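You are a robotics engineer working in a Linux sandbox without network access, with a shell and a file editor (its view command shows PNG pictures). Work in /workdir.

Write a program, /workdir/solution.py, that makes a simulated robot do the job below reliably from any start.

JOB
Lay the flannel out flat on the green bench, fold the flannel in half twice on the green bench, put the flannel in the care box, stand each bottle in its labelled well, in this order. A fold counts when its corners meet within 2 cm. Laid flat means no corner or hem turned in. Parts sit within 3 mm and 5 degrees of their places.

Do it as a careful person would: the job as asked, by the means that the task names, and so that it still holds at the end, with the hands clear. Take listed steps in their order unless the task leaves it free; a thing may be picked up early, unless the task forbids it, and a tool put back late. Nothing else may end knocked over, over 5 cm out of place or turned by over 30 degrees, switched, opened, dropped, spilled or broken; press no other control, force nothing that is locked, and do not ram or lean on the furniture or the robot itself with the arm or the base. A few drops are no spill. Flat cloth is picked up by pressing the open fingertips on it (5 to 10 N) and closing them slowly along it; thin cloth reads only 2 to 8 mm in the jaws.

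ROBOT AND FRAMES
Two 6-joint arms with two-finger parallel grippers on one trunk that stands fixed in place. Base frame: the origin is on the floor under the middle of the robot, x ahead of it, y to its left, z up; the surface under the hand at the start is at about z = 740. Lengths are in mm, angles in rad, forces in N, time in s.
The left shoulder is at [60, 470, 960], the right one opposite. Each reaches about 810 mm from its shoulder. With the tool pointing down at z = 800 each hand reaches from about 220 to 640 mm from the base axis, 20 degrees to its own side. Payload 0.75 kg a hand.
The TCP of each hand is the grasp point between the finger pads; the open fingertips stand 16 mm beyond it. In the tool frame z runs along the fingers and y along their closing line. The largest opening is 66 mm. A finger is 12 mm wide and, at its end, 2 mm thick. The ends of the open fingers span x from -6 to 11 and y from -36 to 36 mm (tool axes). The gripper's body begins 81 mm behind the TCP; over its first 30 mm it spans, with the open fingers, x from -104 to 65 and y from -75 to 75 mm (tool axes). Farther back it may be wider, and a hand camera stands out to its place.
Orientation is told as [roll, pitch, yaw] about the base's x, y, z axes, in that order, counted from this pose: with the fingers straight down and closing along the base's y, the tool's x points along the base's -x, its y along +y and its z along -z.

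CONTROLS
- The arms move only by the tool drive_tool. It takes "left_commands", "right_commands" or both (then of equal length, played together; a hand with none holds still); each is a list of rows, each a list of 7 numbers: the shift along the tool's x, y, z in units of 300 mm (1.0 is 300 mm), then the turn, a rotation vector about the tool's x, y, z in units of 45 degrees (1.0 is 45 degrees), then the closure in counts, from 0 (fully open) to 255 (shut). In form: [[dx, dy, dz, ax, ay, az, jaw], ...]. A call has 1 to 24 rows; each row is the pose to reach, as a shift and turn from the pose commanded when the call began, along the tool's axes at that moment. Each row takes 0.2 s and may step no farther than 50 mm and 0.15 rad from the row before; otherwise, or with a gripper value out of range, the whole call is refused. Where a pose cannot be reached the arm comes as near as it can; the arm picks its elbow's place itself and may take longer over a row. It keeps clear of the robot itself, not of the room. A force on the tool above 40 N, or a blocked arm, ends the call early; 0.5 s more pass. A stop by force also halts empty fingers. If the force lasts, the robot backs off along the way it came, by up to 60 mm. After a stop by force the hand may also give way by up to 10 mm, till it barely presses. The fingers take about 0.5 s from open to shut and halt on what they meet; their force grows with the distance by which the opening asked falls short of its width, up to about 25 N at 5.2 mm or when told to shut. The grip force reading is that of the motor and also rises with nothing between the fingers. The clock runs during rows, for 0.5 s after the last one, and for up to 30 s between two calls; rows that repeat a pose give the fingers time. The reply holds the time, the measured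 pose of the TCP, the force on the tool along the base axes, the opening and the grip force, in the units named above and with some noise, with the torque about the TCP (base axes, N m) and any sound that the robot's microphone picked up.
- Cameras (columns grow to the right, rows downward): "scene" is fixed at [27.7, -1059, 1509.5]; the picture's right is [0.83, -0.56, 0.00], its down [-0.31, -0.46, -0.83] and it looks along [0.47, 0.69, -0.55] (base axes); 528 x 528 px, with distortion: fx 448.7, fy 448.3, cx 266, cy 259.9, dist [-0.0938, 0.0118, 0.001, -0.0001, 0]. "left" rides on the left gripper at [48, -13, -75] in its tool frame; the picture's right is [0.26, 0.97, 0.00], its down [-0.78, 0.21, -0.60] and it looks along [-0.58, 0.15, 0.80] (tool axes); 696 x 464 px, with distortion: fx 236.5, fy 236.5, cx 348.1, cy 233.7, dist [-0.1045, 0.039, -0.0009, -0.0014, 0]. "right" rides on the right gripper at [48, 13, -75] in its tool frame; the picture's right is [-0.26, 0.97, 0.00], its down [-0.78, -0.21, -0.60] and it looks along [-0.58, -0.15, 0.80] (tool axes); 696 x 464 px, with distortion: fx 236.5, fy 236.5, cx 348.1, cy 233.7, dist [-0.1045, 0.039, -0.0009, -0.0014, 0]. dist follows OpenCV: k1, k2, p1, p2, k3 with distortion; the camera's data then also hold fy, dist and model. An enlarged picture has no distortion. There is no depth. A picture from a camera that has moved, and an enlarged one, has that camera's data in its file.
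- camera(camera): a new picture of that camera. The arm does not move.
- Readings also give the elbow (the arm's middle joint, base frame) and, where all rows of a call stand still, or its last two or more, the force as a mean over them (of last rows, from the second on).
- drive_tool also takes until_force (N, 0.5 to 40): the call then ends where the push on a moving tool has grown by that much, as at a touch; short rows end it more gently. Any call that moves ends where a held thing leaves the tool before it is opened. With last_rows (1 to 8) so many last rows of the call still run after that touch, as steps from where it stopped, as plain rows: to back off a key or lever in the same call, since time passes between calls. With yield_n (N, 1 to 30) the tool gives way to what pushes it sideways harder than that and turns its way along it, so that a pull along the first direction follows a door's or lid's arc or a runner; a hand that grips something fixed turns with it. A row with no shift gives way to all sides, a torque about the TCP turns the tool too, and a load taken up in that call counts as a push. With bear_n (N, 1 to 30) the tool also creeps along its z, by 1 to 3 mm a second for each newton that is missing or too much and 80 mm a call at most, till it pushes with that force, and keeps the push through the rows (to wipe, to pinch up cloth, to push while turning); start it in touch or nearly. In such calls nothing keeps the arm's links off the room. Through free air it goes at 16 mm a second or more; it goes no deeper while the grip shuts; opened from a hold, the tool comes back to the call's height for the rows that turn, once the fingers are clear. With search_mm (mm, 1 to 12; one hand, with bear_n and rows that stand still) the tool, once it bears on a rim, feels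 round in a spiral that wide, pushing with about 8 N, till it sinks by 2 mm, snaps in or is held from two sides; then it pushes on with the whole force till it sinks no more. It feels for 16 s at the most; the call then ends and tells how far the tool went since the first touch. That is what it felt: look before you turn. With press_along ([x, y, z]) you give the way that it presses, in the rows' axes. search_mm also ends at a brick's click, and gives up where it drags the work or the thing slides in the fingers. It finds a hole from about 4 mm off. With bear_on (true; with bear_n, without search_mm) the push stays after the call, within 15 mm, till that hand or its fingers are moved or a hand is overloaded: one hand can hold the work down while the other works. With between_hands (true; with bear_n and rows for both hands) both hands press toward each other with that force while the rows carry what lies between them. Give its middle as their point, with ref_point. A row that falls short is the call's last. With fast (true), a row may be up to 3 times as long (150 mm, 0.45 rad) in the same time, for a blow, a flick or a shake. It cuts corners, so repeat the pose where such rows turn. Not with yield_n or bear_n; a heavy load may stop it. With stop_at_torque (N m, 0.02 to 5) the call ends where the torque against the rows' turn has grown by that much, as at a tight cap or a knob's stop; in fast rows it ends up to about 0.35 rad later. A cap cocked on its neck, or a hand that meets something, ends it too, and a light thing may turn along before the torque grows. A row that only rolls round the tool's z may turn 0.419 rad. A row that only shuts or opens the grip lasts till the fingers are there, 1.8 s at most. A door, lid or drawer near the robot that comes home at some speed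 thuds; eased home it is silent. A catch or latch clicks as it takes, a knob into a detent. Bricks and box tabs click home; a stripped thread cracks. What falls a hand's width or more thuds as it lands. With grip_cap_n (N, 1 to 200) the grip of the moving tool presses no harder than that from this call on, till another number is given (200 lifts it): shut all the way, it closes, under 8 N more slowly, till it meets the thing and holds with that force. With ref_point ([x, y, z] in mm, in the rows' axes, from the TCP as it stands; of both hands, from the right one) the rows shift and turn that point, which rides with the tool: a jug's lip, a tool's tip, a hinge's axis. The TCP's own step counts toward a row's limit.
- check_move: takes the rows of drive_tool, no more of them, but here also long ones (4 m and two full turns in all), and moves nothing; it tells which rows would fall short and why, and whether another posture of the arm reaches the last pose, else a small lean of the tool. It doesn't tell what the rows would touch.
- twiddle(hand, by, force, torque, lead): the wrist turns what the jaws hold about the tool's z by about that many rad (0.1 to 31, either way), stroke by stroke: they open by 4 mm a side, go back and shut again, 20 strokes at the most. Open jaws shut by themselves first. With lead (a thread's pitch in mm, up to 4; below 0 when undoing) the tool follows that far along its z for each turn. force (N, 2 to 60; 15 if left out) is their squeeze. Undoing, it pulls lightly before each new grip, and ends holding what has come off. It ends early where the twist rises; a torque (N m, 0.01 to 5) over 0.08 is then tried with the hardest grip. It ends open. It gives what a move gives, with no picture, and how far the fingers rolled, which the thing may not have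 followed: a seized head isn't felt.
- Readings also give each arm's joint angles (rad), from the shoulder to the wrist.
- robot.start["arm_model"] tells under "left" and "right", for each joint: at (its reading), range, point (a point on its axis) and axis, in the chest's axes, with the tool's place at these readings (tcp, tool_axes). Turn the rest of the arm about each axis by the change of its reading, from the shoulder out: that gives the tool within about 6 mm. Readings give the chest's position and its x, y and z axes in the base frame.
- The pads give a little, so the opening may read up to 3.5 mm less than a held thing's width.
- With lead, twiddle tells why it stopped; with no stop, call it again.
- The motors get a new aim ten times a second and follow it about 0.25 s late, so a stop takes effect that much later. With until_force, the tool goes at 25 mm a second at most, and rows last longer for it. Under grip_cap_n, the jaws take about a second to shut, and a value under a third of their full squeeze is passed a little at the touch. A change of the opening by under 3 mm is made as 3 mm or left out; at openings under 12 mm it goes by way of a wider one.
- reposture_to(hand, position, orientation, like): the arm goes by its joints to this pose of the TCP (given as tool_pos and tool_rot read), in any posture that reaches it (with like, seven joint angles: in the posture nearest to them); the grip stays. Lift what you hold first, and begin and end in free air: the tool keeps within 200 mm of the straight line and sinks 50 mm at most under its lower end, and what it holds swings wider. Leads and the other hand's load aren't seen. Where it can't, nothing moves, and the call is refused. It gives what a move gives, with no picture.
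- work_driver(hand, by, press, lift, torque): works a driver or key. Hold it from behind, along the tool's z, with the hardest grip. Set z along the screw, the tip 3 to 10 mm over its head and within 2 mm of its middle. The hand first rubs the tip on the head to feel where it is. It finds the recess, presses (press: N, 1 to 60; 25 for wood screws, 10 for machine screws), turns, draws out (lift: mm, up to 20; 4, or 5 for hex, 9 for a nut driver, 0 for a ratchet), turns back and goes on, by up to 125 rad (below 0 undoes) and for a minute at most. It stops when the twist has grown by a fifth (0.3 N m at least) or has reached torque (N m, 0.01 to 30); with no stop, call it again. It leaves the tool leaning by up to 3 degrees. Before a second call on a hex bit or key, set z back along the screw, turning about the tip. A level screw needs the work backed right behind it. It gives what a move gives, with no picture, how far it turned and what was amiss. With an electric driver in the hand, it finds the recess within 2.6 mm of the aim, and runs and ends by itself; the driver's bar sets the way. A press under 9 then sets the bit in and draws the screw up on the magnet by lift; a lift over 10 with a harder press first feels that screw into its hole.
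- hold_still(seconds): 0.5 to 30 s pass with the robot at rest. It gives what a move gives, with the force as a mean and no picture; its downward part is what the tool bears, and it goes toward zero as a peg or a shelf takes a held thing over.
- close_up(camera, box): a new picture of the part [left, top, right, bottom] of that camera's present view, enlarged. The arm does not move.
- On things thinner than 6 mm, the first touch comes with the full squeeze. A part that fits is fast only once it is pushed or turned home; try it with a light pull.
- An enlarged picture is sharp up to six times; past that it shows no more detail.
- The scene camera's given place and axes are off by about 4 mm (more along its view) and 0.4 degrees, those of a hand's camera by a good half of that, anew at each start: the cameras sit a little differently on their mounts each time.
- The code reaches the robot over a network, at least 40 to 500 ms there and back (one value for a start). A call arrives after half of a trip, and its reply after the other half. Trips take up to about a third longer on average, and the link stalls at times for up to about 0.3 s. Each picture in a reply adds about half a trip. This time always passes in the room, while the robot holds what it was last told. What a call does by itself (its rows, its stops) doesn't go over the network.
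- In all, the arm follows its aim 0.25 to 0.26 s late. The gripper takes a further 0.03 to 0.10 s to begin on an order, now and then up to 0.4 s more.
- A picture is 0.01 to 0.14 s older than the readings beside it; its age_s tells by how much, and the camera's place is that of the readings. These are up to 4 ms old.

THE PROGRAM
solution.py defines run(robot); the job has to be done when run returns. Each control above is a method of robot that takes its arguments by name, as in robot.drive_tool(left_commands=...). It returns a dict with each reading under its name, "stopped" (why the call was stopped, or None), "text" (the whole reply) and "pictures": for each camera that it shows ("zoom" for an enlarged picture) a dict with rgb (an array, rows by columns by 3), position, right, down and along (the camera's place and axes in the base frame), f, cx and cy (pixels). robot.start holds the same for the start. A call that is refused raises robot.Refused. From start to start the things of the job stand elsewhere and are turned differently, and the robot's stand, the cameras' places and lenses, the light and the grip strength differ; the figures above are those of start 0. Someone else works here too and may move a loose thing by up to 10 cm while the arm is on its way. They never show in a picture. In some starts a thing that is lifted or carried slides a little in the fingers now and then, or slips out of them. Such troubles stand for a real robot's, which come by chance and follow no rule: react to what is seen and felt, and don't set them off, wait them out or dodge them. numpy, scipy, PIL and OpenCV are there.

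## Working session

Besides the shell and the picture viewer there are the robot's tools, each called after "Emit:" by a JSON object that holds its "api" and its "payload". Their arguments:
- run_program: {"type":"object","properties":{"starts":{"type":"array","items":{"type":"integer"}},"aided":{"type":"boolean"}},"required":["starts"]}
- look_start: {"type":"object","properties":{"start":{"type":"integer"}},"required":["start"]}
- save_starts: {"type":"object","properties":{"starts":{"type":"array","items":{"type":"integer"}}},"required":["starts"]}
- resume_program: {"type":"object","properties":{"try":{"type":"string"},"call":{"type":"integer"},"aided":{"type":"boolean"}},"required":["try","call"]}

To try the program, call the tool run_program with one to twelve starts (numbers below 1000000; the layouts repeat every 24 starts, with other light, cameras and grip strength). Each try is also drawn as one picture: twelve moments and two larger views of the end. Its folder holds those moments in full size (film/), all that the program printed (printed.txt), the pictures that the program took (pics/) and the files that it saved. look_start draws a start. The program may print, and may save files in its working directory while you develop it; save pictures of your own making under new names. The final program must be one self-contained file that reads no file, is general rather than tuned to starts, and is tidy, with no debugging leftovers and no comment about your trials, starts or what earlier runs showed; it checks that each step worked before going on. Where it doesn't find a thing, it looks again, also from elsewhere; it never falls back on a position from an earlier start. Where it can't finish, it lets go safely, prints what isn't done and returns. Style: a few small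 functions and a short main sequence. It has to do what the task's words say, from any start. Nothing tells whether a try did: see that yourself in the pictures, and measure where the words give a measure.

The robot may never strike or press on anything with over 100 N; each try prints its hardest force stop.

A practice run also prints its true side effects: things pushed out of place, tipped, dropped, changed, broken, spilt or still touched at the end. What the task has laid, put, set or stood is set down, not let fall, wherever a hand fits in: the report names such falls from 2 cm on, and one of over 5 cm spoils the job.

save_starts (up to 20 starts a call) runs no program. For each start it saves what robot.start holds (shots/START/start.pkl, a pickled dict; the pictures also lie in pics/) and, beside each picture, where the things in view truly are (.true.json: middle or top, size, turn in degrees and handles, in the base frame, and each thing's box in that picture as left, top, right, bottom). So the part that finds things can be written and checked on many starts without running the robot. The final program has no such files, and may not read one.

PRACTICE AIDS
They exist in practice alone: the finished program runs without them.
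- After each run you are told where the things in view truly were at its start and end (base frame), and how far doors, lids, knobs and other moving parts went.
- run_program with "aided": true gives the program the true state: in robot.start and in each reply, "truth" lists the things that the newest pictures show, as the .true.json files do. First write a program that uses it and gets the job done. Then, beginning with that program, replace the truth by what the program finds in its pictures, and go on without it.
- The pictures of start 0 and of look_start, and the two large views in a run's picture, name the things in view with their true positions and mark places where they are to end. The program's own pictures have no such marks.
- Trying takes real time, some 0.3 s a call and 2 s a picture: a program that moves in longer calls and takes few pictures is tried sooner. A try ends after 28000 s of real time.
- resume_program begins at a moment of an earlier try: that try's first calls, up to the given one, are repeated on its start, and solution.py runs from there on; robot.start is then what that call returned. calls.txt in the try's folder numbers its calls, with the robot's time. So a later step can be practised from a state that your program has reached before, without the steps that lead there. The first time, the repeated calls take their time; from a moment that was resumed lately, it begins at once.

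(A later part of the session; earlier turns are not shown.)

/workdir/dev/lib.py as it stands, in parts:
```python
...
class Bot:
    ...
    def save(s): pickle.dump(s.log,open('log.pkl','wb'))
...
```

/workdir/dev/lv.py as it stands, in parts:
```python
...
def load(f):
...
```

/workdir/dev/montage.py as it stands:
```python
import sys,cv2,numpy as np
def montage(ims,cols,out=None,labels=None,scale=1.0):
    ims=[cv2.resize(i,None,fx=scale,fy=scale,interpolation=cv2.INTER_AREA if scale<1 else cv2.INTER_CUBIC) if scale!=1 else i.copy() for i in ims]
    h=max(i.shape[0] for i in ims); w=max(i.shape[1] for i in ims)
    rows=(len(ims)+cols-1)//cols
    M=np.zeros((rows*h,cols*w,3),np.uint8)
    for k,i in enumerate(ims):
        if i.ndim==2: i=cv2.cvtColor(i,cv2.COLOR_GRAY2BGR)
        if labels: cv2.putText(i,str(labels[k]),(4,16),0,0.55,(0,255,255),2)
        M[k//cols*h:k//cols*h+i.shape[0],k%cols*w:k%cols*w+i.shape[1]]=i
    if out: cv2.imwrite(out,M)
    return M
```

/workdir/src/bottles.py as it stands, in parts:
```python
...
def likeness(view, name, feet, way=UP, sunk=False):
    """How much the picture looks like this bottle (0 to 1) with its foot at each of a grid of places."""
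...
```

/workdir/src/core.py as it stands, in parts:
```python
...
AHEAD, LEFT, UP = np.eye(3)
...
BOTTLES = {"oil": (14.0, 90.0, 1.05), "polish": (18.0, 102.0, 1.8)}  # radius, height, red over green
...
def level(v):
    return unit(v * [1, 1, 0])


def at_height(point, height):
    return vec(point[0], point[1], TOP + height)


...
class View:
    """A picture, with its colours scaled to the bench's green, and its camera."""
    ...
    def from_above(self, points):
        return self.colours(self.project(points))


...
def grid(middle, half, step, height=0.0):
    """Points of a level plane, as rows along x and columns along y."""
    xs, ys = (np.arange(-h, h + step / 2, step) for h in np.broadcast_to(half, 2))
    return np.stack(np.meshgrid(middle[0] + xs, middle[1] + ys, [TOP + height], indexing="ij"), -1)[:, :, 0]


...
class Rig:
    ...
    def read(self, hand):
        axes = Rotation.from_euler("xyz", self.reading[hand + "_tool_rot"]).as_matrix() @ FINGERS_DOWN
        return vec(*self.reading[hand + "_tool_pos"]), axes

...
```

```bash
cd /workdir; sed -n 1,330p src/core.py
```

```text
"""Lay the flannel flat, fold it twice, put it in the care box and stand the bottles in their wells."""
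import copy
import math

import cv2
import numpy as np
from scipy.optimize import least_squares
from scipy.spatial.transform import Rotation

# The robot (mm, rad).
HANDS = ("left", "right")
SIDE = {"left": 1, "right": -1}
OTHER = {"left": "right", "right": "left"}
SHOULDER = {hand: np.array([60.0, 470.0 * SIDE[hand], 960.0]) for hand in HANDS}
UPPER_ARM, FOREARM, HAND_LENGTH, TIP, OPEN = 305.9, 300.0, 199.7, 16.0, 66.0
WRIST_REACH, LOWEST_RISE, LEAST_BEND = 566.0, 0.38, 0.15
HAND_BALLS = np.array([[0, 0, -22, 22], [0, 0, -65, 40], [0, 48, -120, 36], [0, -48, -120, 36], [48, 0, -100, 22],
                       [-50, 0, -135, 36], [-100, 0, -125, 38], [0, 0, -165, 42]], float)
FINGER_BALLS = np.array([[0, 38, -12, 12], [0, -38, -12, 12], [0, 45, -50, 18], [0, -45, -50, 18]], float)
FINGERS_DOWN = np.diag([-1.0, 1.0, -1.0])
AHEAD, LEFT, UP = np.eye(3)
STILL = np.zeros(3)

# The things (mm); places on the box count from the middle of its compartment.
TOP = 740.0
BENCH_HALF = np.array([297.0, 547.0])
BENCH_COLOUR = np.array([85.0, 115.0, 85.0])
GLARE = 245  # a red this bright is overexposed
BOX_CORNERS = np.array([[108.0, 109, 0], [-108, 109, 0], [-108, -161, 0], [108, -161, 0]])
BOX_HEIGHT, STRIP, WELLS = 32.0, 26.0, -130.5  # the heights of its walls and of the strip with the wells, and the strip's y
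BOTTLES = {"oil": (14.0, 90.0, 1.05), "polish": (18.0, 102.0, 1.8)}  # radius, height, red over green
SIZE = np.array([292.0, 313.0])  # the flannel's sides
CLOTH = 300.0  # and about their mean
ALONG = 90.0  # how far from the fold the strip's end is taken
NEAR = 290.0  # the nearest x at which the hands have room to work
HEMS = {False: {0, 3}, True: {1, 2}}  # the numbers of the corners of the near and of the far hem
MEET = 20.0  # how far apart the stack's corners may lie

# How long to go on: rounds of flattening in an attempt, attempts, and the time (s) after which none is begun.
ROUNDS, ATTEMPTS, PATIENCE = 25, 12, 3000.0


class Trouble(Exception):
    """A step has not worked."""


MISHAPS = Trouble, ValueError  # the latter comes of a shape in a picture that makes no sense


# ---------------------------------------------------------------- geometry

def vec(*parts):
    return np.array(parts, float)


def norm(v):
    return np.linalg.norm(v, axis=-1)


def unit(v):
    return v / np.maximum(norm(v), 1e-9)[..., None]


def level(v):
    return unit(v * [1, 1, 0])


def at_height(point, height):
    return vec(point[0], point[1], TOP + height)


def turn(rotvec):
    return Rotation.from_rotvec(rotvec).as_matrix()


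def turn_between(old, new):
    return Rotation.from_matrix(new @ old.T).as_rotvec()


def bearing(v):
    return math.atan2(v[1], v[0])


def toward(angle):
    return vec(math.cos(angle), math.sin(angle), 0)


def facing(yaw, tilt=0.0):
    """Tool axes with the fingers leaning by tilt toward yaw; they close along a level line."""
    return turn(UP * yaw) @ turn(vec(0, -tilt, 0)) @ FINGERS_DOWN


def tilt_of(axes):
    return math.acos(min(-axes[2, 2], 1))


def arm_slopes(to_wrist):
    """The angles at which the upper arm and the forearm rise."""
    reach, slope = min(norm(to_wrist), UPPER_ARM + FOREARM - 1), math.atan2(to_wrist[2], norm(to_wrist[:2]))
    return (slope + math.acos((UPPER_ARM ** 2 + reach ** 2 - FOREARM ** 2) / (2 * UPPER_ARM * reach)),
            slope - math.acos((FOREARM ** 2 + reach ** 2 - UPPER_ARM ** 2) / (2 * FOREARM * reach)))


def overreach(hand, tip, axes):
    """By about how many mm the arm is too short for this pose, if the wrist is to stay bent downward."""
    to_wrist = tip - (HAND_LENGTH + TIP) * axes[:, 2] - SHOULDER[hand]
    upper, fore = arm_slopes(to_wrist)
    bend = fore - math.atan2(axes[2, 2], axes[:, 2] @ level(to_wrist))
    return max(norm(to_wrist) - WRIST_REACH, 250 * (LOWEST_RISE - upper), 150 * (LEAST_BEND - bend), 0)


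def reaches(hand, tip, axes):
    return overreach(hand, tip, axes) == 0


def reaching(hand, tip, spin=0.0, tilt=0.0):
    """A pose with the fingertips at tip, leaning no more than the arm's length asks for."""
    yaw = bearing(tip - SHOULDER[hand]) + spin
    return tip, min((facing(yaw, t) for t in np.arange(tilt, 1.5, 0.02)), key=lambda axes: overreach(hand, tip, axes))


def leaned(hand, tip, axes):
    """The pose, with its fingers swung away from the shoulder as far as the arm's length asks for."""
    about = np.cross(level(tip - SHOULDER[hand]), UP)
    options = turn(np.outer(np.arange(0, 1.4, 0.02), about)) @ axes
    return tip, min(options, key=lambda option: overreach(hand, tip, option))


def joint_lines(hand, tcp, axes):
    """Direction of, and a point on, each joint's axis with the tool at this pose."""
    shoulder, wrist = SHOULDER[hand], tcp - HAND_LENGTH * axes[:, 2]
    ahead = toward(bearing(wrist - shoulder))
    across = np.cross(UP, ahead)
    slope = arm_slopes(wrist - shoulder)[0]
    elbow = shoulder + UPPER_ARM * (ahead * math.cos(slope) + UP * math.sin(slope))
    forearm = unit(wrist - elbow)
    bend = unit(np.cross(forearm, axes[:, 2]))
    bend *= 1 if bend @ across >= 0 else -1
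    return (np.array([UP, across, across, forearm, bend, axes[:, 2]]),
            np.array([shoulder, shoulder, elbow, wrist, wrist, wrist]))


def balls(hand, tip, axes):
    """Middles and radii of balls that cover the hand and the forearm."""
    elbow, wrist = joint_lines(hand, tip - TIP * axes[:, 2], axes)[1][2:4]
    return (np.vstack([tip + HAND_BALLS[:, :3] @ axes.T, np.linspace(wrist, elbow, 5)]),
            np.r_[HAND_BALLS[:, 3], [42] * 5])


def room_between(one, other):
    return (norm(one[0][:, None] - other[0]) - one[1][:, None] - other[1]).min()


def true_pose(lines, tcp, axes, error):
    """Where the tool is, given its read pose and the offsets of the joints (0-5) and stand (6-11)."""
    directions, points = lines
    turns = turn(np.vstack([error[9:12], directions * error[:6, None]]))
    for rotation, point in zip(turns[::-1], [*points[::-1], points[0]]):
        tcp, axes = point + rotation @ (tcp - point), rotation @ axes
    return tcp + error[6:9], axes


# ---------------------------------------------------------------- pictures

class View:
    """A picture, with its colours scaled to the bench's green, and its camera."""

    def __init__(self, picture, gain):
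        self.position = vec(*picture["position"])
        self.axes = np.array([picture["right"], picture["down"], picture["along"]], float)
        self.focal = vec(picture["f"], picture.get("fy", picture["f"]))
        self.centre = vec(picture["cx"], picture["cy"])
        self.dist = vec(*picture.get("dist", [0] * 5))
        self.rgb = rgb = cv2.GaussianBlur(picture["rgb"].astype(np.float32), (0, 0), 0.7)
        if gain is None:
            ahead = self.from_above(grid(vec(520, -70), (200, 420), 10))
            gain = BENCH_COLOUR / np.median(ahead[ahead.min(-1) > 20], 0)
        green = is_green(rgb * gain) & (rgb[..., 1] > 35)
        self.gain = BENCH_COLOUR / np.median(rgb[green], 0) if green.mean() > 0.03 else gain
        self.rgb = rgb * self.gain.astype(np.float32)
        self.rgb[..., 0] = np.where(rgb[..., 0] > GLARE, self.rgb.max(-1), self.rgb[..., 0])

    def moved(self, rotation, position):
        view = copy.copy(self)
        view.axes, view.position = self.axes @ rotation.T, position
        return view

    def project(self, points):
        local = (points - self.position) @ self.axes.T
        depth = np.maximum(local[..., 2], 1e-3)
        x, y = local[..., 0] / depth, local[..., 1] / depth
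        k1, k2, p1, p2, k3 = self.dist
        r2 = np.minimum(x * x + y * y, 6)
        radial = 1 + r2 * (k1 + r2 * (k2 + r2 * k3))
        bent = np.stack([x * radial + 2 * p1 * x * y + p2 * (r2 + 2 * x * x),
                         y * radial + 2 * p2 * x * y + p1 * (r2 + 2 * y * y)], -1)
        return np.clip(self.centre + self.focal * bent, -1e4, 1e4)

    def rays(self, pixels):
        bent = ((pixels - self.centre) / self.focal).reshape(-1, 1, 2)
        flat = cv2.undistortPointsIter(bent, np.eye(3), self.dist, None, None, (3, 30, 1e-7))
        return unit(np.c_[flat[:, 0], np.ones(len(flat))] @ self.axes)

    def colours(self, pixels):
        """Colours at a 2-D array of pixels; black outside the picture."""
        return cv2.remap(self.rgb, pixels.astype(np.float32), None, cv2.INTER_LINEAR)

    def from_above(self, points):
        return self.colours(self.project(points))


def is_green(rgb):
    return (rgb[..., 1] > 1.15 * np.maximum(rgb[..., 0], rgb[..., 2])) & (rgb[..., 1] > 22)


def is_blue(rgb):
    return (rgb[..., 2] > 1.12 * rgb[..., 0]) & (rgb[..., 2] > 0.95 * rgb[..., 1]) & (rgb[..., 2] > 12)


def is_warm(rgb):
    return (rgb[..., 0] > 0.92 * rgb[..., 1]) & (rgb[..., 0] > 1.15 * rgb[..., 2]) & (rgb[..., 1] > 30)


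def is_orange(rgb, gain):
    glaring = (rgb[..., 0] > GLARE * gain[0]) & (rgb[..., 1] > 1.3 * rgb[..., 2])
    return glaring | (rgb[..., 0] > 1.16 * rgb[..., 1]) & (rgb[..., 0] > 1.6 * rgb[..., 2]) & (rgb[..., 0] > 30)


def disc(radius):
    return cv2.getStructuringElement(cv2.MORPH_ELLIPSE, (2 * radius + 1, 2 * radius + 1))


def opened(mask, radius):
    """The mask without what is too narrow for a disc of this radius."""
    return cv2.morphologyEx(mask.astype(np.uint8), cv2.MORPH_OPEN, disc(radius)) > 0


def largest_part(mask):
    parts = cv2.connectedComponents(mask.astype(np.uint8))[1]
    return mask & (parts == np.bincount(parts[mask], minlength=1).argmax())


def grid(middle, half, step, height=0.0):
    """Points of a level plane, as rows along x and columns along y."""
    xs, ys = (np.arange(-h, h + step / 2, step) for h in np.broadcast_to(half, 2))
    return np.stack(np.meshgrid(middle[0] + xs, middle[1] + ys, [TOP + height], indexing="ij"), -1)[:, :, 0]


# ---------------------------------------------------------------- the robot

class Rig:
    """The robot and what is known of its errors. A pose is the fingertips' place and the tool's axes."""

    def __init__(self, robot):
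        self.robot, self.reading = robot, robot.start
        self.gap = {hand: OPEN if robot.start[hand + "_finger_gap"] > 12 else 0.0 for hand in HANDS}
        self.error = {"left": np.zeros(18), "right": np.zeros(18), "scene": np.zeros(6)}
        self.gain = dict.fromkeys(self.error)
        self.scene = self.picture("scene")
        self.bench = self.box = None
        self.held = self.gripped = None  # a held bottle's foot in the tool's axes, and those axes while it stood upright

    def read(self, hand):
        axes = Rotation.from_euler("xyz", self.reading[hand + "_tool_rot"]).as_matrix() @ FINGERS_DOWN
        return vec(*self.reading[hand + "_tool_pos"]), axes

    def corrected(self, hand, tcp, axes):
        tcp, axes = true_pose(joint_lines(hand, tcp, axes), tcp, axes, self.error[hand])
        return tcp + TIP * axes[:, 2], axes

    def pose(self, hand):
        return self.corrected(hand, *self.read(hand))

    def tip(self, hand):
        return self.pose(hand)[0]

    def as_read(self, hand, tip, axes):
        """The reading at which the fingertips truly have this pose."""
        tcp, read_axes = tip - TIP * axes[:, 2], axes
        for _ in range(3):
            got_tip, got_axes = self.corrected(hand, tcp, read_axes)
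            tcp, read_axes = tcp + tip - got_tip, axes @ got_axes.T @ read_axes
        return tcp, read_axes

    def drive(self, shifts, may_stop=False, **options):
        """One call. shifts: for each hand, rows of (shift, turn, gap) in the base's axes."""
        commands = {}
        for hand, rows in shifts.items():
            axes = self.read(hand)[1]
            commands[hand + "_commands"] = [
                np.r_[shift @ axes / 300, rotvec @ axes / (math.pi / 4), 255 * (1 - gap / OPEN)].tolist()
                for shift, rotvec, gap in rows]
            self.gap[hand] = rows[-1][2]
        try:
            self.reading = self.robot.drive_tool(**commands, **options)
        except self.robot.Refused as refusal:
            raise Trouble(f"a move was refused: {refusal}") from None
        if self.reading["stopped"] and not may_stop:
            raise Trouble(self.reading["stopped"])
        return self.reading["stopped"]

    def move(self, paths, step=42.0, ease=1, **options):
        """Takes each hand through its list of poses, the hands keeping in step.

        Speed changes are spread over ease rows; five rows keep a hanging cloth from swinging."""
        poses = {hand: [self.read(hand)] for hand in paths}
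        for k in range(max(map(len, paths.values()))):
            legs = {}
            for hand, path in paths.items():
                (tcp, axes), goal = poses[hand][-1], self.as_read(hand, *path[min(k, len(path) - 1)])
                legs[hand] = tcp, axes, goal[0] - tcp, turn_between(axes, goal[1])
            count = max(math.ceil(max(norm(leg[2]) / step, norm(leg[3]) / 0.12, 1)) for leg in legs.values())
            for hand, (tcp, axes, shift, rotvec) in legs.items():
                poses[hand] += [(tcp + shift * f, turn(rotvec * f) @ axes) for f in np.arange(1, count + 1) / count]
        total = len(poses[hand]) - 1
        size = math.ceil(total / math.ceil(total / (25 - ease)))
        for first in range(0, total, size):
            shifts = {}
            for hand, path in poses.items():
                tcp, axes = path[first]
                rows = np.array([np.r_[p - tcp, turn_between(axes, a)] for p, a in path[first:first + size + 1]])
                rows = np.pad(rows, ((ease - 1, ease - 1), (0, 0)), "edge")
                rows = [rows[k:k + ease].mean(0) for k in range(1, len(rows) - ease + 1)]
                shifts[hand] = [(row[:3], row[3:], self.gap[hand]) for row in rows]
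            if self.drive(shifts, **options):
                return True
        return False

    def play(self, stations, **options):
        """One call with a row for each of these stations, which give the hands' poses."""
```

```bash
cd /workdir; cat dev/lv.py; cat > dev/b110.py <<'E'
exec(open('dev/lv.py').read())
import pickle,json,sys,glob
from PIL import Image
for s in sys.argv[1:]:
    st=pickle.load(open(f'shots/{s}/start.pkl','rb'))
    ims=[]
    for cam in ('scene','right','left'):
        v=View(st['pictures'][cam],None)
        tr=json.load(open(f'shots/{s}/pics/000_{cam}.true.json'))
        print(s,cam,'gain',v.gain.round(2))
        things=tr if isinstance(tr,list) else tr.get('things',tr)
        for t in things:
            if 'bottle' in t['name']:
                name=t['name'].split()[0]
                m=np.array(t.get('middle',t.get('top')),float); foot=at_height(m,0)
                r,h,red=BOTTLES[name]
                sight=v.position-foot; near=r*level(sight)
                pts=np.array([[foot+near+12*UP,foot+near+48*UP,foot+0.6*near+(h-5)*UP]])
                print('  ',name,m,v.from_above(pts).round(0).tolist(), likeness(v,name,grid(foot,21,3)).max().round(2))
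        ims.append(np.clip(v.rgb,0,255).astype(np.uint8))
    H=max(i.shape[0] for i in ims)
    Image.fromarray(np.hstack([np.pad(i,((0,H-i.shape[0]),(0,0),(0,0))) for i in ims])).save(f'dev/m{s}.png')
E
python3 dev/b110.py 110 109 114 116; sed -n 330,560p src/core.py
```

```text
# load kept surveys
import sys,pickle,glob,types,numpy as np,cv2,os
sys.path.insert(0,'/workdir/dev')
src=''.join(open(f'/workdir/src/{p}.py').read() for p in ('core','cloth','bottles','fold'))
exec(src,globals())
from montage import montage
np.set_printoptions(precision=2,suppress=True,linewidth=200,legacy='1.25')
def load(f):
    (vs,bench),truth=pickle.load(open(f,'rb'))
    views=[]
    for d in vs:
        v=View.__new__(View); v.__dict__.update(d); v.rgb=v.rgb.astype(np.float32); v.rgb[...,0]=np.where(v.rgb[...,0]>GLARE*v.gain[0]-1,v.rgb.max(-1),v.rgb[...,0]); views.append(v)
    c=None
    try: c=eval([l for l in open(os.path.dirname(f)+'/log.txt') if 'CAL=' in l][0].split('CAL=')[1])
    except Exception: pass
    rig=types.SimpleNamespace(bench=bench,box=np.array(c['box']) if c else np.r_[bench+[-130,-264],0])
    return rig,views,truth
import json
def cal_of(run): return eval([l for l in open(run+'/log.txt') if 'CAL=' in l][0].split('CAL=')[1])
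def pic(run,n):
    "a program's picture, placed"
    f=glob.glob(f'{run}/pics/{n:03d}_*.json')[0]; cam=f.split('_')[-1][:-5]; d=json.load(open(f)); d['rgb']=cv2.imread(f[:-4]+'png')[...,::-1]
    v=View(d,np.ones(3)); c=cal_of(run); ks=sorted(glob.glob(run+'/k*_survey.pkl'))
    if cam=='zoom':
        cam='scene' if norm(v.position-json.load(open(glob.glob(run+'/pics/*scene.json')[0]))['position'])<5 else 'left' if v.position[1]>-50 else 'right'
    v.camera=cam; e=np.array(c['error'][cam])
    if cam!='scene':
        k=[u for u in load(ks[0])[1] if u.camera==cam][0]; tt,ta=true_pose(k.lines,*k.tool,e)
        R=(ta@turn(e[15:18])).T@k.axes.T; m=(k.position-tt)@ta-e[12:15]
        ax=v.axes.T@R.T; v.tool=(v.position-ax@m,ax); v.lines=joint_lines(cam,*v.tool)
    return placed(v,e)
110 scene gain [1.2  1.35 1.37]
        """One call with a row for each of these stations, which give the hands' poses."""
        shifts = {}
        for hand in stations[0]:
            tcp, axes = self.read(hand)
            goals = [self.as_read(hand, *station[hand]) for station in stations]
            shifts[hand] = [(goal[0] - tcp, turn_between(axes, goal[1]), self.gap[hand]) for goal in goals]
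        self.drive(shifts, **options)

    def settle(self, goals, within=1.5, angle=0.012):
        """Brings the hands to these poses, making up for the sag and friction of the joints, unless one stands on something."""
        for _ in range(5):
            off = {hand: [goal] for hand, goal in goals.items()
                   if norm(goal[0] - self.tip(hand)) > within or norm(turn_between(self.pose(hand)[1], goal[1])) > angle}
            if not off or any(self.reading[hand + "_ft_force"][2] > 13 for hand in off):
                break
            self.move(off)

    def unwind(self, hand):
        """Turns a wrist that has flipped over back to its usual posture; the hand must be empty and in free air."""
        joints = self.reading[hand + "_joint angles"]
        if abs(joints[4]) > 1.9 or joints[5] < 0 or abs(joints[6]) > 2.9:
            way = toward(-SIDE[hand] * np.clip(joints[0], -0.8, 0.8))
            tcp, axes = self.as_read(hand, *reaching(hand, SHOULDER[hand] + 350 * way + 80 * UP))
            try:
                self.reading = self.robot.reposture_to(
                    hand=hand, position=tcp.tolist(), like=[*joints[:4], 0.0, 1.5, 0.0],
                    orientation=Rotation.from_matrix(axes @ FINGERS_DOWN).as_euler("xyz").tolist())
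            except self.robot.Refused as refusal:
                raise Trouble(f"the {hand} wrist cannot be turned back: {refusal}") from None

    def grip(self, hands, gap):
        self.drive({hand: [(STILL, STILL, gap)] * 2 for hand in hands})

    def opening(self, hand):
        return self.reading[hand + "_finger_gap"]

    def bear(self, shifts, force, **options):
        """Plays these rows with the hands pressing down."""
        down = unit(sum(-UP @ self.read(hand)[1] for hand in shifts))
        return self.drive(shifts, may_stop=True, bear_n=force, press_along=down.tolist(), **options)

    def picture(self, camera, box=None):
        if box is None:
            picture = self.robot.camera(camera=camera)["pictures"][camera]
        else:
            picture = self.robot.close_up(camera=camera, box=[int(b) for b in box])["pictures"]["zoom"]
        view = View(picture, self.gain[camera])
        view.camera, self.gain[camera] = camera, view.gain
        if camera in HANDS:
            view.tool = self.read(camera)
            view.lines = joint_lines(camera, *view.tool)
        return view

    def look(self, camera, box=None):
        return placed(self.picture(camera, box), self.error[camera])

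    def look_close(self, hand, points):
        """A hand's enlarged picture of the part of its view that holds these points."""
        whole = self.look(hand)
        pixels = np.clip(whole.project(points), 0, whole.rgb.shape[1::-1])
        return self.look(hand, [*pixels.min(0), *pixels.max(0)]) if np.ptp(pixels, axis=0).min() > 40 else whole

    def enlarged(self, point, radius):
        """The scene camera's picture of a ball, without corrections."""
        half = np.clip(radius * self.scene.focal[0] / norm(point - self.scene.position), 44, 260)
        middle = np.clip(self.scene.project(point), half, np.array(self.scene.rgb.shape[1::-1]) - 1 - half)
        return self.picture("scene", [*(middle - half), *(middle + half)])

    def look_at(self, point, radius):
        return placed(self.enlarged(point, radius), self.error["scene"])


def placed(view, error):
    """The view with its camera where it truly is; a hand's error ends with that of its camera's mount."""
    if view.camera == "scene":
        return view.moved(turn(error[:3]), view.position + error[3:6])
    tcp, axes = view.tool
    true_tcp, true_axes = true_pose(view.lines, tcp, axes, error)
    return view.moved(true_axes @ turn(error[15:18]) @ axes.T,
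                      true_tcp + true_axes @ ((view.position - tcp) @ axes + error[12:15]))


# ---------------------------------------------------------------- the bench, the box and the calibration

def on_box(box, points):
    """Base-frame places of points given on the box, whose place is (x, y, yaw)."""
    return at_height(box, 0) + points @ turn(UP * box[2]).T


def off_box(box, points):
    """How far these points lie outside the box's outline."""
    local = ((points - at_height(box, 0)) @ turn(UP * box[2]))[..., :2]
    return np.maximum(local - BOX_CORNERS[0, :2], BOX_CORNERS[2, :2] - local).max(-1)


def borders(bench, box, eye):
    """Points along the borders of the green as seen from eye, the way to the green, and which are the box's."""
    points, normals, of_box = [], [], []
    signs = np.array([[1, 1], [1, -1], [-1, -1], [-1, 1]])
    for corners, boxed in ((np.c_[bench + signs * BENCH_HALF, [TOP] * 4], False), (on_box(box, BOX_CORNERS), True)):
        for a, b in zip(corners, np.roll(corners, -1, 0)):
            normal = unit(np.cross(b - a, UP))
            line = a + np.outer(np.linspace(0.05, 0.95, 16 if boxed else 36), b - a)
            points.append(line + UP * BOX_HEIGHT * (boxed and (eye - a) @ normal < 0))
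            normals += [normal] * len(line)
            of_box += [boxed] * len(line)
    return np.vstack(points), np.array(normals), np.array(of_box)


def find_borders(view, points, normals, of_box, window):
    """Looks across each expected border for the step into green: its pixel, its normal, whether it shows."""
    pixels = view.project(points)
    along = unit(view.project(points + np.cross(normals, UP)) - pixels)
    across = np.c_[along[:, 1], -along[:, 0]]
    across *= np.sign(((view.project(points + normals) - pixels) * across).sum(1))[:, None]
    steps = np.arange(-window - 3, window + 3.1, 0.5)
    rgb = view.colours(pixels[:, None] + across[:, None] * steps[:, None])
    green = np.maximum(rgb[..., 1] - np.maximum(rgb[..., 0], rgb[..., 2]), -12)
    slope = green[:, 7:-5] - green[:, 5:-7]
    other = np.where(of_box[:, None], is_blue(rgb), is_warm(rgb))
    likely = is_green(rgb)[:, 11:-1] & (other[:, 1:-11] | other[:, 3:-9])
    slope_at = slope * cv2.dilate(likely.astype(np.uint8), np.ones((1, 7)))
    best = np.clip(slope_at.argmax(1), 1, slope.shape[1] - 2)
    before, peak, after = (slope[np.arange(len(best)), best + k] for k in (-1, 0, 1))
    fraction = np.clip(0.5 * (before - after) / (before - 2 * peak + after - 1e-6), -1, 1)
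    shows = (slope_at.max(1) > 4) & (best == slope_at.argmax(1)) & ((points - view.position) @ view.axes[2] > 30)
    shows &= (pixels > 8).all(1) & (pixels < np.array(view.rgb.shape[1::-1]) - 8).all(1)
    return pixels + across * (steps[best + 6] + 0.5 * fraction)[:, None], across, shows


def fit_borders(views, model, guess, scatter, windows):
    """Finds the values at which model(view, values) = (placed view, border points...) fits the pictures."""
    values = guess
    for window in windows:
        seen = []
        for view in views:
            camera, outline = model(view, values)
            seen.append(find_borders(camera, *outline, window))

        def misfit(trial):
            parts = []
            for view, (pixels, across, shows) in zip(views, seen):
                camera, outline = model(view, trial)
                parts.append(((camera.project(outline[0][shows]) - pixels[shows]) * across[shows]).sum(1))
            return np.concatenate([*parts, (trial - guess) / scatter * max(window / 4, 2)])

        fit = least_squares(misfit, values, x_scale=scatter, loss="soft_l1", f_scale=window / 6, max_nfev=6)
        values = fit.x
    rest = np.abs(fit.fun[:-len(guess)])
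    return values, np.median(rest) if len(rest) > 25 else np.inf


def best_place(points, score, size):
    """The middle of the rectangle of this size (in cells) that holds the greatest score."""
    total = cv2.boxFilter(score.astype(np.float32), -1, (size[1], size[0]), borderType=cv2.BORDER_CONSTANT)
    return points[np.unravel_index(total.argmax(), total.shape)], total.max()


def rough_box(view, bench):
    points = grid(bench, BENCH_HALF, 4, BOX_HEIGHT / 2)
    rgb = view.from_above(points)
    place, share = best_place(points, 1.0 * (is_blue(rgb) & (rgb[..., 2] > 1.25 * rgb[..., 0])) - is_green(rgb), (54, 54))
    if share < 0.15:
        raise Trouble("the care box is not to be seen")
    return vec(place[0], place[1], 0)


def find_bench(rig):
    """Finds the bench and the box, and with them where the scene camera truly is."""
    view = rig.picture("scene")
    points = grid(vec(550, 0), (500, 1000), 4)
    rgb = view.from_above(points)
    place, share = best_place(points, 1.0 * is_green(rgb) - (is_warm(rgb) & (rgb[..., 1] > 70)), (148, 273))
    if share < 0.25:
        raise Trouble("the green bench is not to be seen")
    views = [rig.enlarged(place + vec(0, y, 0), 400) for y in (-290, 290)]

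    def model(view, values):
        return placed(view, values), borders(values[6:8], values[8:], view.position)

    guess = np.r_[np.zeros(6), place[:2], rough_box(view, place)]
    scatter = vec(*[0.007] * 3, *[4] * 3, *[30] * 4, 0.1)
    values, rest = fit_borders(views, model, guess, scatter, (20, 12, 6, 4, 3))
    if rest > 0.8:
        raise Trouble("the borders of the bench do not fit the picture")
    rig.error["scene"], rig.bench, rig.box = values[:6], values[6:8], values[8:]


def parked(rig, hand, choice=0):
    """A drawn-back pose in which the arm hides least, or next to least, of the bench from the scene camera."""
    eye = rig.scene.position
    sights = unit(grid(vec(480, -70), (220, 450), 55).reshape(-1, 3) - eye)
    poses = [(SHOULDER[hand] + 250 * toward(-SIDE[hand] * yaw) + vec(0, 0, 60), facing(-SIDE[hand] * yaw, 0.2))
             for yaw in (0.0, 0.5, -0.5, 1.0, -1.0, -1.4)]

    def hidden(pose):
        wrist = joint_lines(hand, *pose)[1][3]
        parts = np.linspace(wrist, pose[0], 4) - eye
        return (norm(np.cross(sights[:, None], parts)).min(1) < 110).sum()

    return sorted(poses, key=hidden)[choice]


def park(rig, hands=HANDS, choice=0):
    """Lifts the hands clear of the things on the bench and draws them back."""
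    paths = {}
    for hand in hands:
        tip, axes = rig.pose(hand)
        paths[hand] = [(tip + max(TOP + 150 - tip[2], 0) * unit(UP - 0.5 * axes[:, 2]), axes), parked(rig, hand, choice)]
    rig.move(paths)


def calibrate(rig, hand):
    """Shows the hand's camera the bench from several postures and works out the arm's errors."""
    views = []
    for yaw, reach, height, tilt, spin in ((0.1, 300, 330, 0.1, 0.0), (0.2, 400, 240, 0.0, 1.4),
                                           (0.55, 420, 170, 0.1, 0.9), (0.8, 620, 210, 0.65, 0.0),
                                           (0.8, 430, 190, 0.1, -0.7), (0.5, 380, 280, 0.0, -1.4),
                                           (0.3, 560, 200, 0.5, -0.3), (0.7, 270, 340, 0.7, 0.0)):
        tip = at_height(SHOULDER[hand] + reach * toward(-SIDE[hand] * yaw), height)
        rig.move({hand: [reaching(hand, tip, -SIDE[hand] * spin, tilt)]})
        rig.grip([hand], OPEN)
        views.append(rig.picture(hand))
    park(rig, [hand])
    outlines = {id(view): borders(rig.bench, rig.box, view.position) for view in views}
    scatter = np.repeat([0.04, 0.05, 6, 0.005, 2.5, 0.005], 3)
    rig.error[hand], rest = fit_borders(views, lambda view, values: (placed(view, values), outlines[id(view)]),
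                                        np.zeros(18), scatter, (30, 18, 10, 6, 4, 3))
    if rest > 0.8:
        raise Trouble(f"the {hand} hand's pictures do not fit the bench")Traceback (most recent call last):
  File "/workdir/dev/b110.py", line 15, in <module>
    m=np.array(t.get('middle',t.get('top')),float); foot=at_height(m,0)
                                                         ~~~~~~~~~^^^^^
  File "<string>", line 69, in at_height
IndexError: too many indices for array: array is 0-dimensional, but 1 were indexed
```

```bash
cd /workdir; head -c 900 shots/110/pics/000_scene.true.json; echo; cat b.sh x.sh f.sh; ls src; cat src/dbg.py | head -150
```

```text
{"time_s": 0.0, "things": [{"name": "flannel", "centre": [449.0, 288.0, 760.0], "corners": [[351.0, 344.0, 753.0], [465.0, 189.0, 770.0], [511.0, 241.0, 774.0], [436.0, 430.0, 741.0]], "top_z": 811.0, "own_corners": [[500.0, 277.0, 741.0], [446.0, 199.0, 741.0], [367.0, 279.0, 749.0], [436.0, 430.0, 741.0]], "lies_open": 0.23, "box": [223, 327, 280, 410]}, {"name": "green bench", "top": [548.0, 20.0, 740.0], "size": [1080.0, 580.0], "yaw": -90.0}, {"name": "care box", "top": [418.0, -244.0, 744.0], "size": [208.0, 206.0], "yaw": -90.0}, {"name": "polish bottle", "centre": [581.0, -433.0, 791.0], "size": [36.0, 36.0, 102.0], "yaw": -155.0, "tilt": 0, "foot_top_z": [740.0, 842.0], "box": [195, 163, 208, 186]}, {"name": "oil bottle", "centre": [648.0, -292.0, 785.0], "size": [28.0, 28.0, 90.0], "yaw": 88.0, "tilt": 0, "foot_top_z": [740.0, 830.0], "box": [177, 195, 188, 215]}, {"name": "sad
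#!/bin/bash
cd /workdir; cat src/core.py $(for f in "${@:1:$#-1}"; do echo src/$f.py; done) src/dbg.py dev/${@: -1}.py > solution.py; python3 -m py_compile solution.py
#!/bin/bash
# ./x.sh gN first-batch-number
cd /workdir; (cat dev/gl.py dev/$1.py; python3 dev/cal.py ${2:-067}) > dev/x.py; ./b.sh $(cat dev/parts) x
#!/bin/bash
# the final program
cd /workdir; cat src/core.py src/cloth.py src/bottles.py src/fold.py src/main.py > solution.py; python3 -m py_compile solution.py
bottles.py
cloth.py
core.py
dbg.py
fold.py
main.py


# ================= development aids
import pickle, time, traceback, re
np.set_printoptions(precision=1, suppress=True, linewidth=220, legacy='1.25')
X,Y,Z0=AHEAD,LEFT,STILL
class Spy:
    def __init__(s, robot):
        s.r=robot; s.start=robot.start; s.Refused=robot.Refused; s.n=0; s.truth={}; s.t0=time.time(); s.clock=0; s.note(robot.start)
    def note(s, r):
        s.last=r
        for t in r.get('truth') or []:
            s.truth.setdefault(t['name'],{}).update(t)
        if 'clock' in r: s.clock=r['clock']
    def __getattr__(s, name):
        f=getattr(s.r,name)
        def call(**k):
            r=f(**k); s.n+=1; s.note(r)
            for h in HANDS:
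                j=r.get(h+'_joint angles')
                if j and name=='drive_tool' and h+'_commands' in k and (abs(j[4])>1.9 or abs(j[5])<.12 or j[5]<0 or abs(j[6])>2.8): say('WRIST',h,j,r[h+'_tool_pos'])
            if name=='reposture_to': say('REPOSTURE',k['hand'],r[k['hand']+'_joint angles'])
            if r.get('stopped'): say('STOP', r['stopped'][:130])
            if name=='drive_tool':
                t=' | '.join(l for l in r['text'].split('\n') if not re.match(r'^(clock|left_|right_|chest)',l) and l.strip())
                if not r.get('stopped') and re.search('short|near|reach|limit|thud|sound|slid|slip|felt|sank',t): say('TEXT',t[:260])
            return r
        return call
SPY=RIG=None
def say(*a):
    with open('log.txt','a') as f: print(f'[{SPY.n} t={SPY.clock:.0f} r={time.time()-SPY.t0:.0f}]',*a,file=f)
def dump(view,name):
    im=view.rgb if hasattr(view,'rgb') else view
    cv2.imwrite(f'v{SPY.n:03d}_{name}.jpg',np.clip(im,0,255).astype(np.uint8)[...,::-1],[1,92])
def keep(name,*things):
    def small(t):
        if isinstance(t,View):
            t=copy.copy(t); t.rgb=np.clip(t.rgb,0,255).astype(np.uint8); return dict(t.__dict__)
        if isinstance(t,(list,tuple)): return [small(u) for u in t]
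        return t
    pickle.dump([small(things),copy.deepcopy(SPY.truth)],open(f'k{SPY.n:03d}_{name}.pkl','wb'))
def aided(): return 'flannel' in SPY.truth
def own(): return np.array(SPY.truth['flannel']['own_corners']) if aided() else np.zeros((4,3))
def told():
    t=SPY.truth.get('flannel'); return f"{np.array(t['own_corners']).astype(int).tolist()} open {t['lies_open']} top {t['top_z']}" if t else ''
def meet():
    c=own(); return np.sort(norm(c[:,None]-c)[np.triu_indices(4,1)]).round().astype(int).tolist()
def snap(rig,name,point=None,radius=260):
    if point is None: point=vec(*SPY.truth['flannel']['centre']) if aided() else vec(430,80,760)
    v=rig.look_at(point,radius); dump(v,name); say(name,told(),meet()); return v
def gaps(rig): return [rig.opening(h) for h in HANDS]
def state(rig,h,tag):
    r=rig.reading; say(tag,h,'tip',rig.tip(h),'tilt %.0f'%np.degrees(tilt_of(rig.pose(h)[1])),'gap',r[h+'_finger_gap'],'F',r[h+'_ft_force'])
def cal_text(rig): return 'CAL='+repr(dict(error={k:np.round(v,5).tolist() for k,v in rig.error.items()},bench=np.round(rig.bench,2).tolist(),box=np.round(rig.box,4).tolist()))
def cal_load(rig,c):
    rig.error={k:np.array(v) for k,v in c['error'].items()}; rig.bench=np.array(c['bench']); rig.box=np.array(c['box'])
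def begin(robot):
    global SPY,RIG
    SPY=Spy(robot); RIG=Rig(SPY); return RIG
def setup(robot):
    rig=begin(robot); park(rig); find_bench(rig)
    for h in HANDS: calibrate(rig,h)
    say(cal_text(rig)); return rig
def wrap(name,after=None,before=None):
    f=globals().get(name)
    if f is None: return
    def g(*a,**k):
        if before: before(*a,**k)
        r=f(*a,**k)
        if after: after(r,*a,**k)
        return r
    globals()[name]=g
_ti=Trouble.__init__
def _t(s,*a): _ti(s,*a); say('TROUBLE',*a)
Trouble.__init__=_t
_si=Sheet.__init__
def _s(s,rig,views,*a,**k): s.views=views; _si(s,rig,views,*a,**k)
Sheet.__init__=_s
def plan_view(sheet,half=230):
    "rectified views side by side with the outline"
    g=grid(sheet.middle,half,1,1); out=[]
    best=max(sheet.views,key=lambda v:is_orange(v.from_above(g),v.gain).mean()-2*(v.from_above(g).max(-1)<45).mean()+.03*(v.camera=='scene'))
    im=np.clip(best.from_above(g),0,255).astype(np.uint8)[::-1,::-1].copy()
    px=lambda p:(int(half-(p[1]-sheet.middle[1])),int(half-(p[0]-sheet.middle[0])))
    for p in sheet.outline[::3]: cv2.circle(im,px(p),0,(255,255,255))
    for p in own(): cv2.circle(im,px(p),4,(0,0,255),1)
    return im,px
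def _survey(s,rig,*a):
    keep('survey',s.views,rig.bench); c=s.corners()
    say('survey area %.0f'%s.area,'short',shortfalls(s).round(),'miss',s.missing(c).round(),'bulk',[round(s.bulk(p),2) for p in c],told())
    im,px=plan_view(s)
    for p,o,sc in s.tips(): cv2.putText(im,'%.1f'%sc,px(p+o*14+Y*12),0,.45,(255,255,0),1)
    dump(im,'survey')
wrap('survey',_survey)
_pair=lambda r,s,*a,**k: say('pair',r and [(t[0][:2].round().tolist(),'true' if norm((own()-t[0])[:,:2]).min()<14 else 'no','deep' if t[2].any() else 'end',round(tilt_of(t[3]),2),'c%d'%norm((own()-t[0])[:,:2]).argmin()) for t in r.values()])
wrap('choose_pair',_pair); wrap('hem_pair',_pair)
wrap('pinch',lambda r,rig,poses,gap,*a: say('pinch',r,gap,[(h[0],p[0][:2].round().tolist(),rig.opening(h),'d',int(norm((own()-p[0])[:,:2]).min())) for h,p in poses.items()]))
wrap('stretch',lambda r,rig,p: say('stretched to',int(span(rig)),gaps(rig),rig.reading['left_ft_force'],rig.reading['right_ft_force']),lambda rig,p: say('stretch from',int(span(rig))))
wrap('put_down',None,lambda rig: say('put_down',gaps(rig)))
wrap('trail',None,lambda rig,h: say('trail',h)); wrap('fetch',None,lambda rig,s,st: say('fetch',s.middle,st))
wrap('draw_near',lambda r,rig,s: r is s or say('drawn'))
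wrap('lay',None,lambda rig,s,turn_over: say('lay flip' if turn_over else 'lay'))
wrap('sweep',None,lambda rig,c,w,*a: say('mend',c[:2],w[:2]))
def tb(name): return np.array(SPY.truth.get(name+' bottle',{}).get('centre',[0,0,0]))
def _fb(r,view,name,guess,whole=True):
    say('fit',name,'err',(r[0]-tb(name))[:2],'moved',(r[0]-guess)[:2],'contrast %.2f'%r[1],whole)
    if r[1]<.55:
        u=view.project(r[0]+10*UP).astype(int); x,y=np.clip(u[0]-150,0,396),np.clip(u[1]-150,0,164); im=view.rgb.copy()
        for p in view.project(np.array([r[0]+BOTTLES[name][0]*toward(a) for a in np.arange(0,6.28,.3)])): cv2.circle(im,tuple(p.round().astype(int)),0,(0,255,255))
        dump(im[y:y+300,x:x+300],'held')
wrap('fit_bottle',_fb)
wrap('find_bottles',lambda r,rig,n: say('bottles',{k:(v[:2].round().tolist(),int(norm((v-tb(k))[:2]))) for k,v in r.items()}))
wrap('find_box',lambda r,rig: say('box',np.round(rig.box[:2],1),round(rig.box[2],3),SPY.truth.get('care box',{}).get('top')))
def _fw(r,view,box,name):
    say('well',name,((r[0]-at_height(box,0))@turn(UP*box[2])),'clear %.2f'%r[1])
    im=view.from_above(grid(r[0],60,.4,STRIP))[::-1,::-1].copy(); cv2.circle(im,(150,150),int((BOTTLES[name][0]+.8)/.4),(255,0,0),1); dump(im,'well')
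wrap('find_well',_fw)
wrap('pick',lambda r,rig,n,*a: say('picked',n,'held',rig.held,'tilt %.2f'%tilt_of(rig.gripped),'gap',rig.opening('right')))
wrap('lower',lambda r,rig,p,f,a: say('lowered to %.1f'%r,'off',(held_foot(rig)-p)[:2],rig.reading['right_ft_force']))
wrap('seated',lambda r,rig: say('seated',list(r)))

def _snap(name,radius=200): return lambda r,rig,*a: (snap(rig,name,None,radius),say('gaps',gaps(rig)))
wrap('first_fold',_snap('fold1')); wrap('second_fold',_snap('fold2',130)); wrap('turn_round',_snap('turned',130)); wrap('put_in_box',_snap('boxed',150))
wrap('clamp',lambda r,rig,h,*a: say('clamp',h,rig.opening(h)))
wrap('take_end',_snap('end_taken'))
wrap('find_fallen',lambda r,rig,n,*a: say('fallen',n,r,tb(n)))
wrap('take_fallen',lambda r,rig,n,*a: (say('took',r,'tilt %.2f'%tilt_of(rig.pose('right')[1]),rig.held,rig.opening('right')),snap(rig,'took',rig.tip('right'),130)))
wrap('set_beside_box',lambda r,rig,st: snap(rig,'set',rig.tip('right')-100*UP,130))
wrap('stand_up',lambda r,rig,n,*a: say('STOOD',n,r))
wrap('unevenness',lambda r,stack,size:(say('neat',np.array([r,0,0]),sides(stack.corners())-np.tile(size,2)/2,meet()),keep('neat',stack.views,RIG.bench,RIG.box,size),dump(stack.views[-1],'neat')))
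wrap('flatten',lambda r,rig: snap(rig,'FLAT'))
wrap('take_fold',_snap('taken',130))
wrap('get_bearings',lambda r,rig: say(cal_text(rig)))
def _sp(r,view,corner,outward):
    c=own(); say('gap %.0f'%r,view.camera,'true %.0f 2d %.0f z'%(norm(c[:,None]-c).max(),norm((c[:,None]-c)[...,:2]).max()),(c[:,2]-TOP).round().astype(int).tolist(),(c-c.mean(0))[:,:2].round().astype(int).tolist())
    dump(view,'corner'); keep('corner',[view],outward,corner)
wrap('spread',_sp)
```

```bash
cd /workdir; sed -i "s/t.get('middle',t.get('top'))/t['centre']/" dev/b110.py; python3 dev/b110.py 110 109 114 116; cat dev/w3.py; ls runs/115_start110
```

```text
110 scene gain [1.2  1.35 1.37]
   polish [ 581. -433.  791.] [[[53.0, 27.0, 7.0], [167.0, 168.0, 126.0], [36.0, 30.0, 20.0]]] 1.0
   oil [ 648. -292.  785.] [[[102.0, 96.0, 38.0], [143.0, 139.0, 85.0], [33.0, 35.0, 24.0]]] 0.66
110 right gain [0.46 0.56 0.56]
   polish [ 581. -433.  791.] [[[14.0, 14.0, 9.0], [13.0, 14.0, 9.0], [12.0, 13.0, 9.0]]] 0.0
   oil [ 648. -292.  785.] [[[19.0, 20.0, 17.0], [20.0, 22.0, 18.0], [25.0, 28.0, 24.0]]] 0.0
110 left gain [0.8  0.91 0.89]
   polish [ 581. -433.  791.] [[[0.0, 0.0, 0.0], [0.0, 0.0, 0.0], [0.0, 0.0, 0.0]]] 0.0
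   oil [ 648. -292.  785.] [[[65.0, 69.0, 62.0], [0.0, 0.0, 0.0], [0.0, 0.0, 0.0]]] 0.0
109 scene gain [1.02 1.08 1.24]
   polish [ 613. -206.  791.] [[[59.0, 37.0, 8.0], [142.0, 140.0, 106.0], [69.0, 87.0, 64.0]]] 1.0
   oil [ 668. -443.  785.] [[[119.0, 126.0, 60.0], [173.0, 189.0, 149.0], [80.0, 102.0, 77.0]]] 1.0
109 right gain [0.37 0.54 0.53]
   polish [ 613. -206.  791.] [[[25.0, 36.0, 32.0], [29.0, 40.0, 36.0], [0.0, 0.0, 0.0]]] 0.0
   oil [ 668. -443.  785.] [[[77.0, 108.0, 83.0], [64.0, 85.0, 34.0], [69.0, 94.0, 72.0]]] 0.0
109 left gain [0.7  0.77 0.74]
   polish [ 613. -206.  791.] [[[19.0, 20.0, 15.0], [34.0, 34.0, 25.0], [30.0, 32.0, 26.0]]] 0.0
   oil [ 668. -443.  785.] [[[11.0, 11.0, 8.0], [12.0, 11.0, 8.0], [54.0, 60.0, 53.0]]] 0.0
114 scene gain [0.94 1.19 1.3 ]
   polish [ 680. -194.  791.] [[[32.0, 25.0, 10.0], [99.0, 93.0, 59.0], [52.0, 41.0, 21.0]]] 1.0
   oil [502. -76. 785.] [[[53.0, 60.0, 30.0], [102.0, 108.0, 73.0], [84.0, 104.0, 76.0]]] 0.94
114 right gain [0.92 1.1  1.11]
   polish [ 680. -194.  791.] [[[35.0, 35.0, 31.0], [0.0, 0.0, 0.0], [0.0, 0.0, 0.0]]] 0.0
   oil [502. -76. 785.] [[[0.0, 0.0, 0.0], [0.0, 0.0, 0.0], [0.0, 0.0, 0.0]]] 0.0
114 left gain [0.74 0.9  0.93]
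   polish [ 680. -194.  791.] [[[0.0, 0.0, 0.0], [0.0, 0.0, 0.0], [0.0, 0.0, 0.0]]] 0.0
   oil [502. -76. 785.] [[[87.0, 116.0, 85.0], [0.0, 0.0, 0.0], [0.0, 0.0, 0.0]]] 0.0
116 scene gain [1.33 1.46 1.53]
   polish [ 747. -300.  791.] [[[23.0, 17.0, 10.0], [96.0, 77.0, 44.0], [55.0, 35.0, 16.0]]] 1.0
   oil [ 559. -325.  785.] [[[57.0, 64.0, 33.0], [97.0, 93.0, 58.0], [69.0, 68.0, 31.0]]] 0.75
116 right gain [0.85 0.85 0.84]
   polish [ 747. -300.  791.] [[[59.0, 72.0, 49.0], [14.0, 11.0, 7.0], [13.0, 11.0, 7.0]]] 0.0
   oil [ 559. -325.  785.] [[[29.0, 27.0, 22.0], [36.0, 33.0, 28.0], [41.0, 38.0, 32.0]]] 0.0
116 left gain [0.87 0.98 0.98]
   polish [ 747. -300.  791.] [[[37.0, 47.0, 30.0], [88.0, 84.0, 56.0], [9.0, 10.0, 6.0]]] 1.0
   oil [ 559. -325.  785.] [[[17.0, 18.0, 14.0], [32.0, 35.0, 29.0], [45.0, 50.0, 42.0]]] 0.0
LIMIT=2900
class Abort(Exception): pass
def _lim(*a,**k):
    if time.time()-SPY.t0>LIMIT: raise Abort()
wrap('survey',None,_lim)
def _cl(rig,h,*a):
    if a==(2.5,): v=rig.look(h); u=v.project(rig.tip(h)).astype(int); dump(v.rgb[max(u[1]-170,0):u[1]+130,max(u[0]-200,0):u[0]+200],'in')
wrap('clamp',None,_cl)
wrap('press_corner',None,lambda rig,s: say('unpressed',(own()[:,2]-TOP).round(),meet()))
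def run(robot):
    rig=begin(robot); get_bearings(rig)
    try: put_away(rig); say('AWAY',meet())
    except (Trouble,Abort): pass
    try: place_bottles(rig); say('BOTTLES')
    except Trouble: pass
    park(rig); snap(rig,'end',on_box(rig.box,vec(0,-20,30)),190)
calls.txt
film.png
printed.txt
solution.py
```

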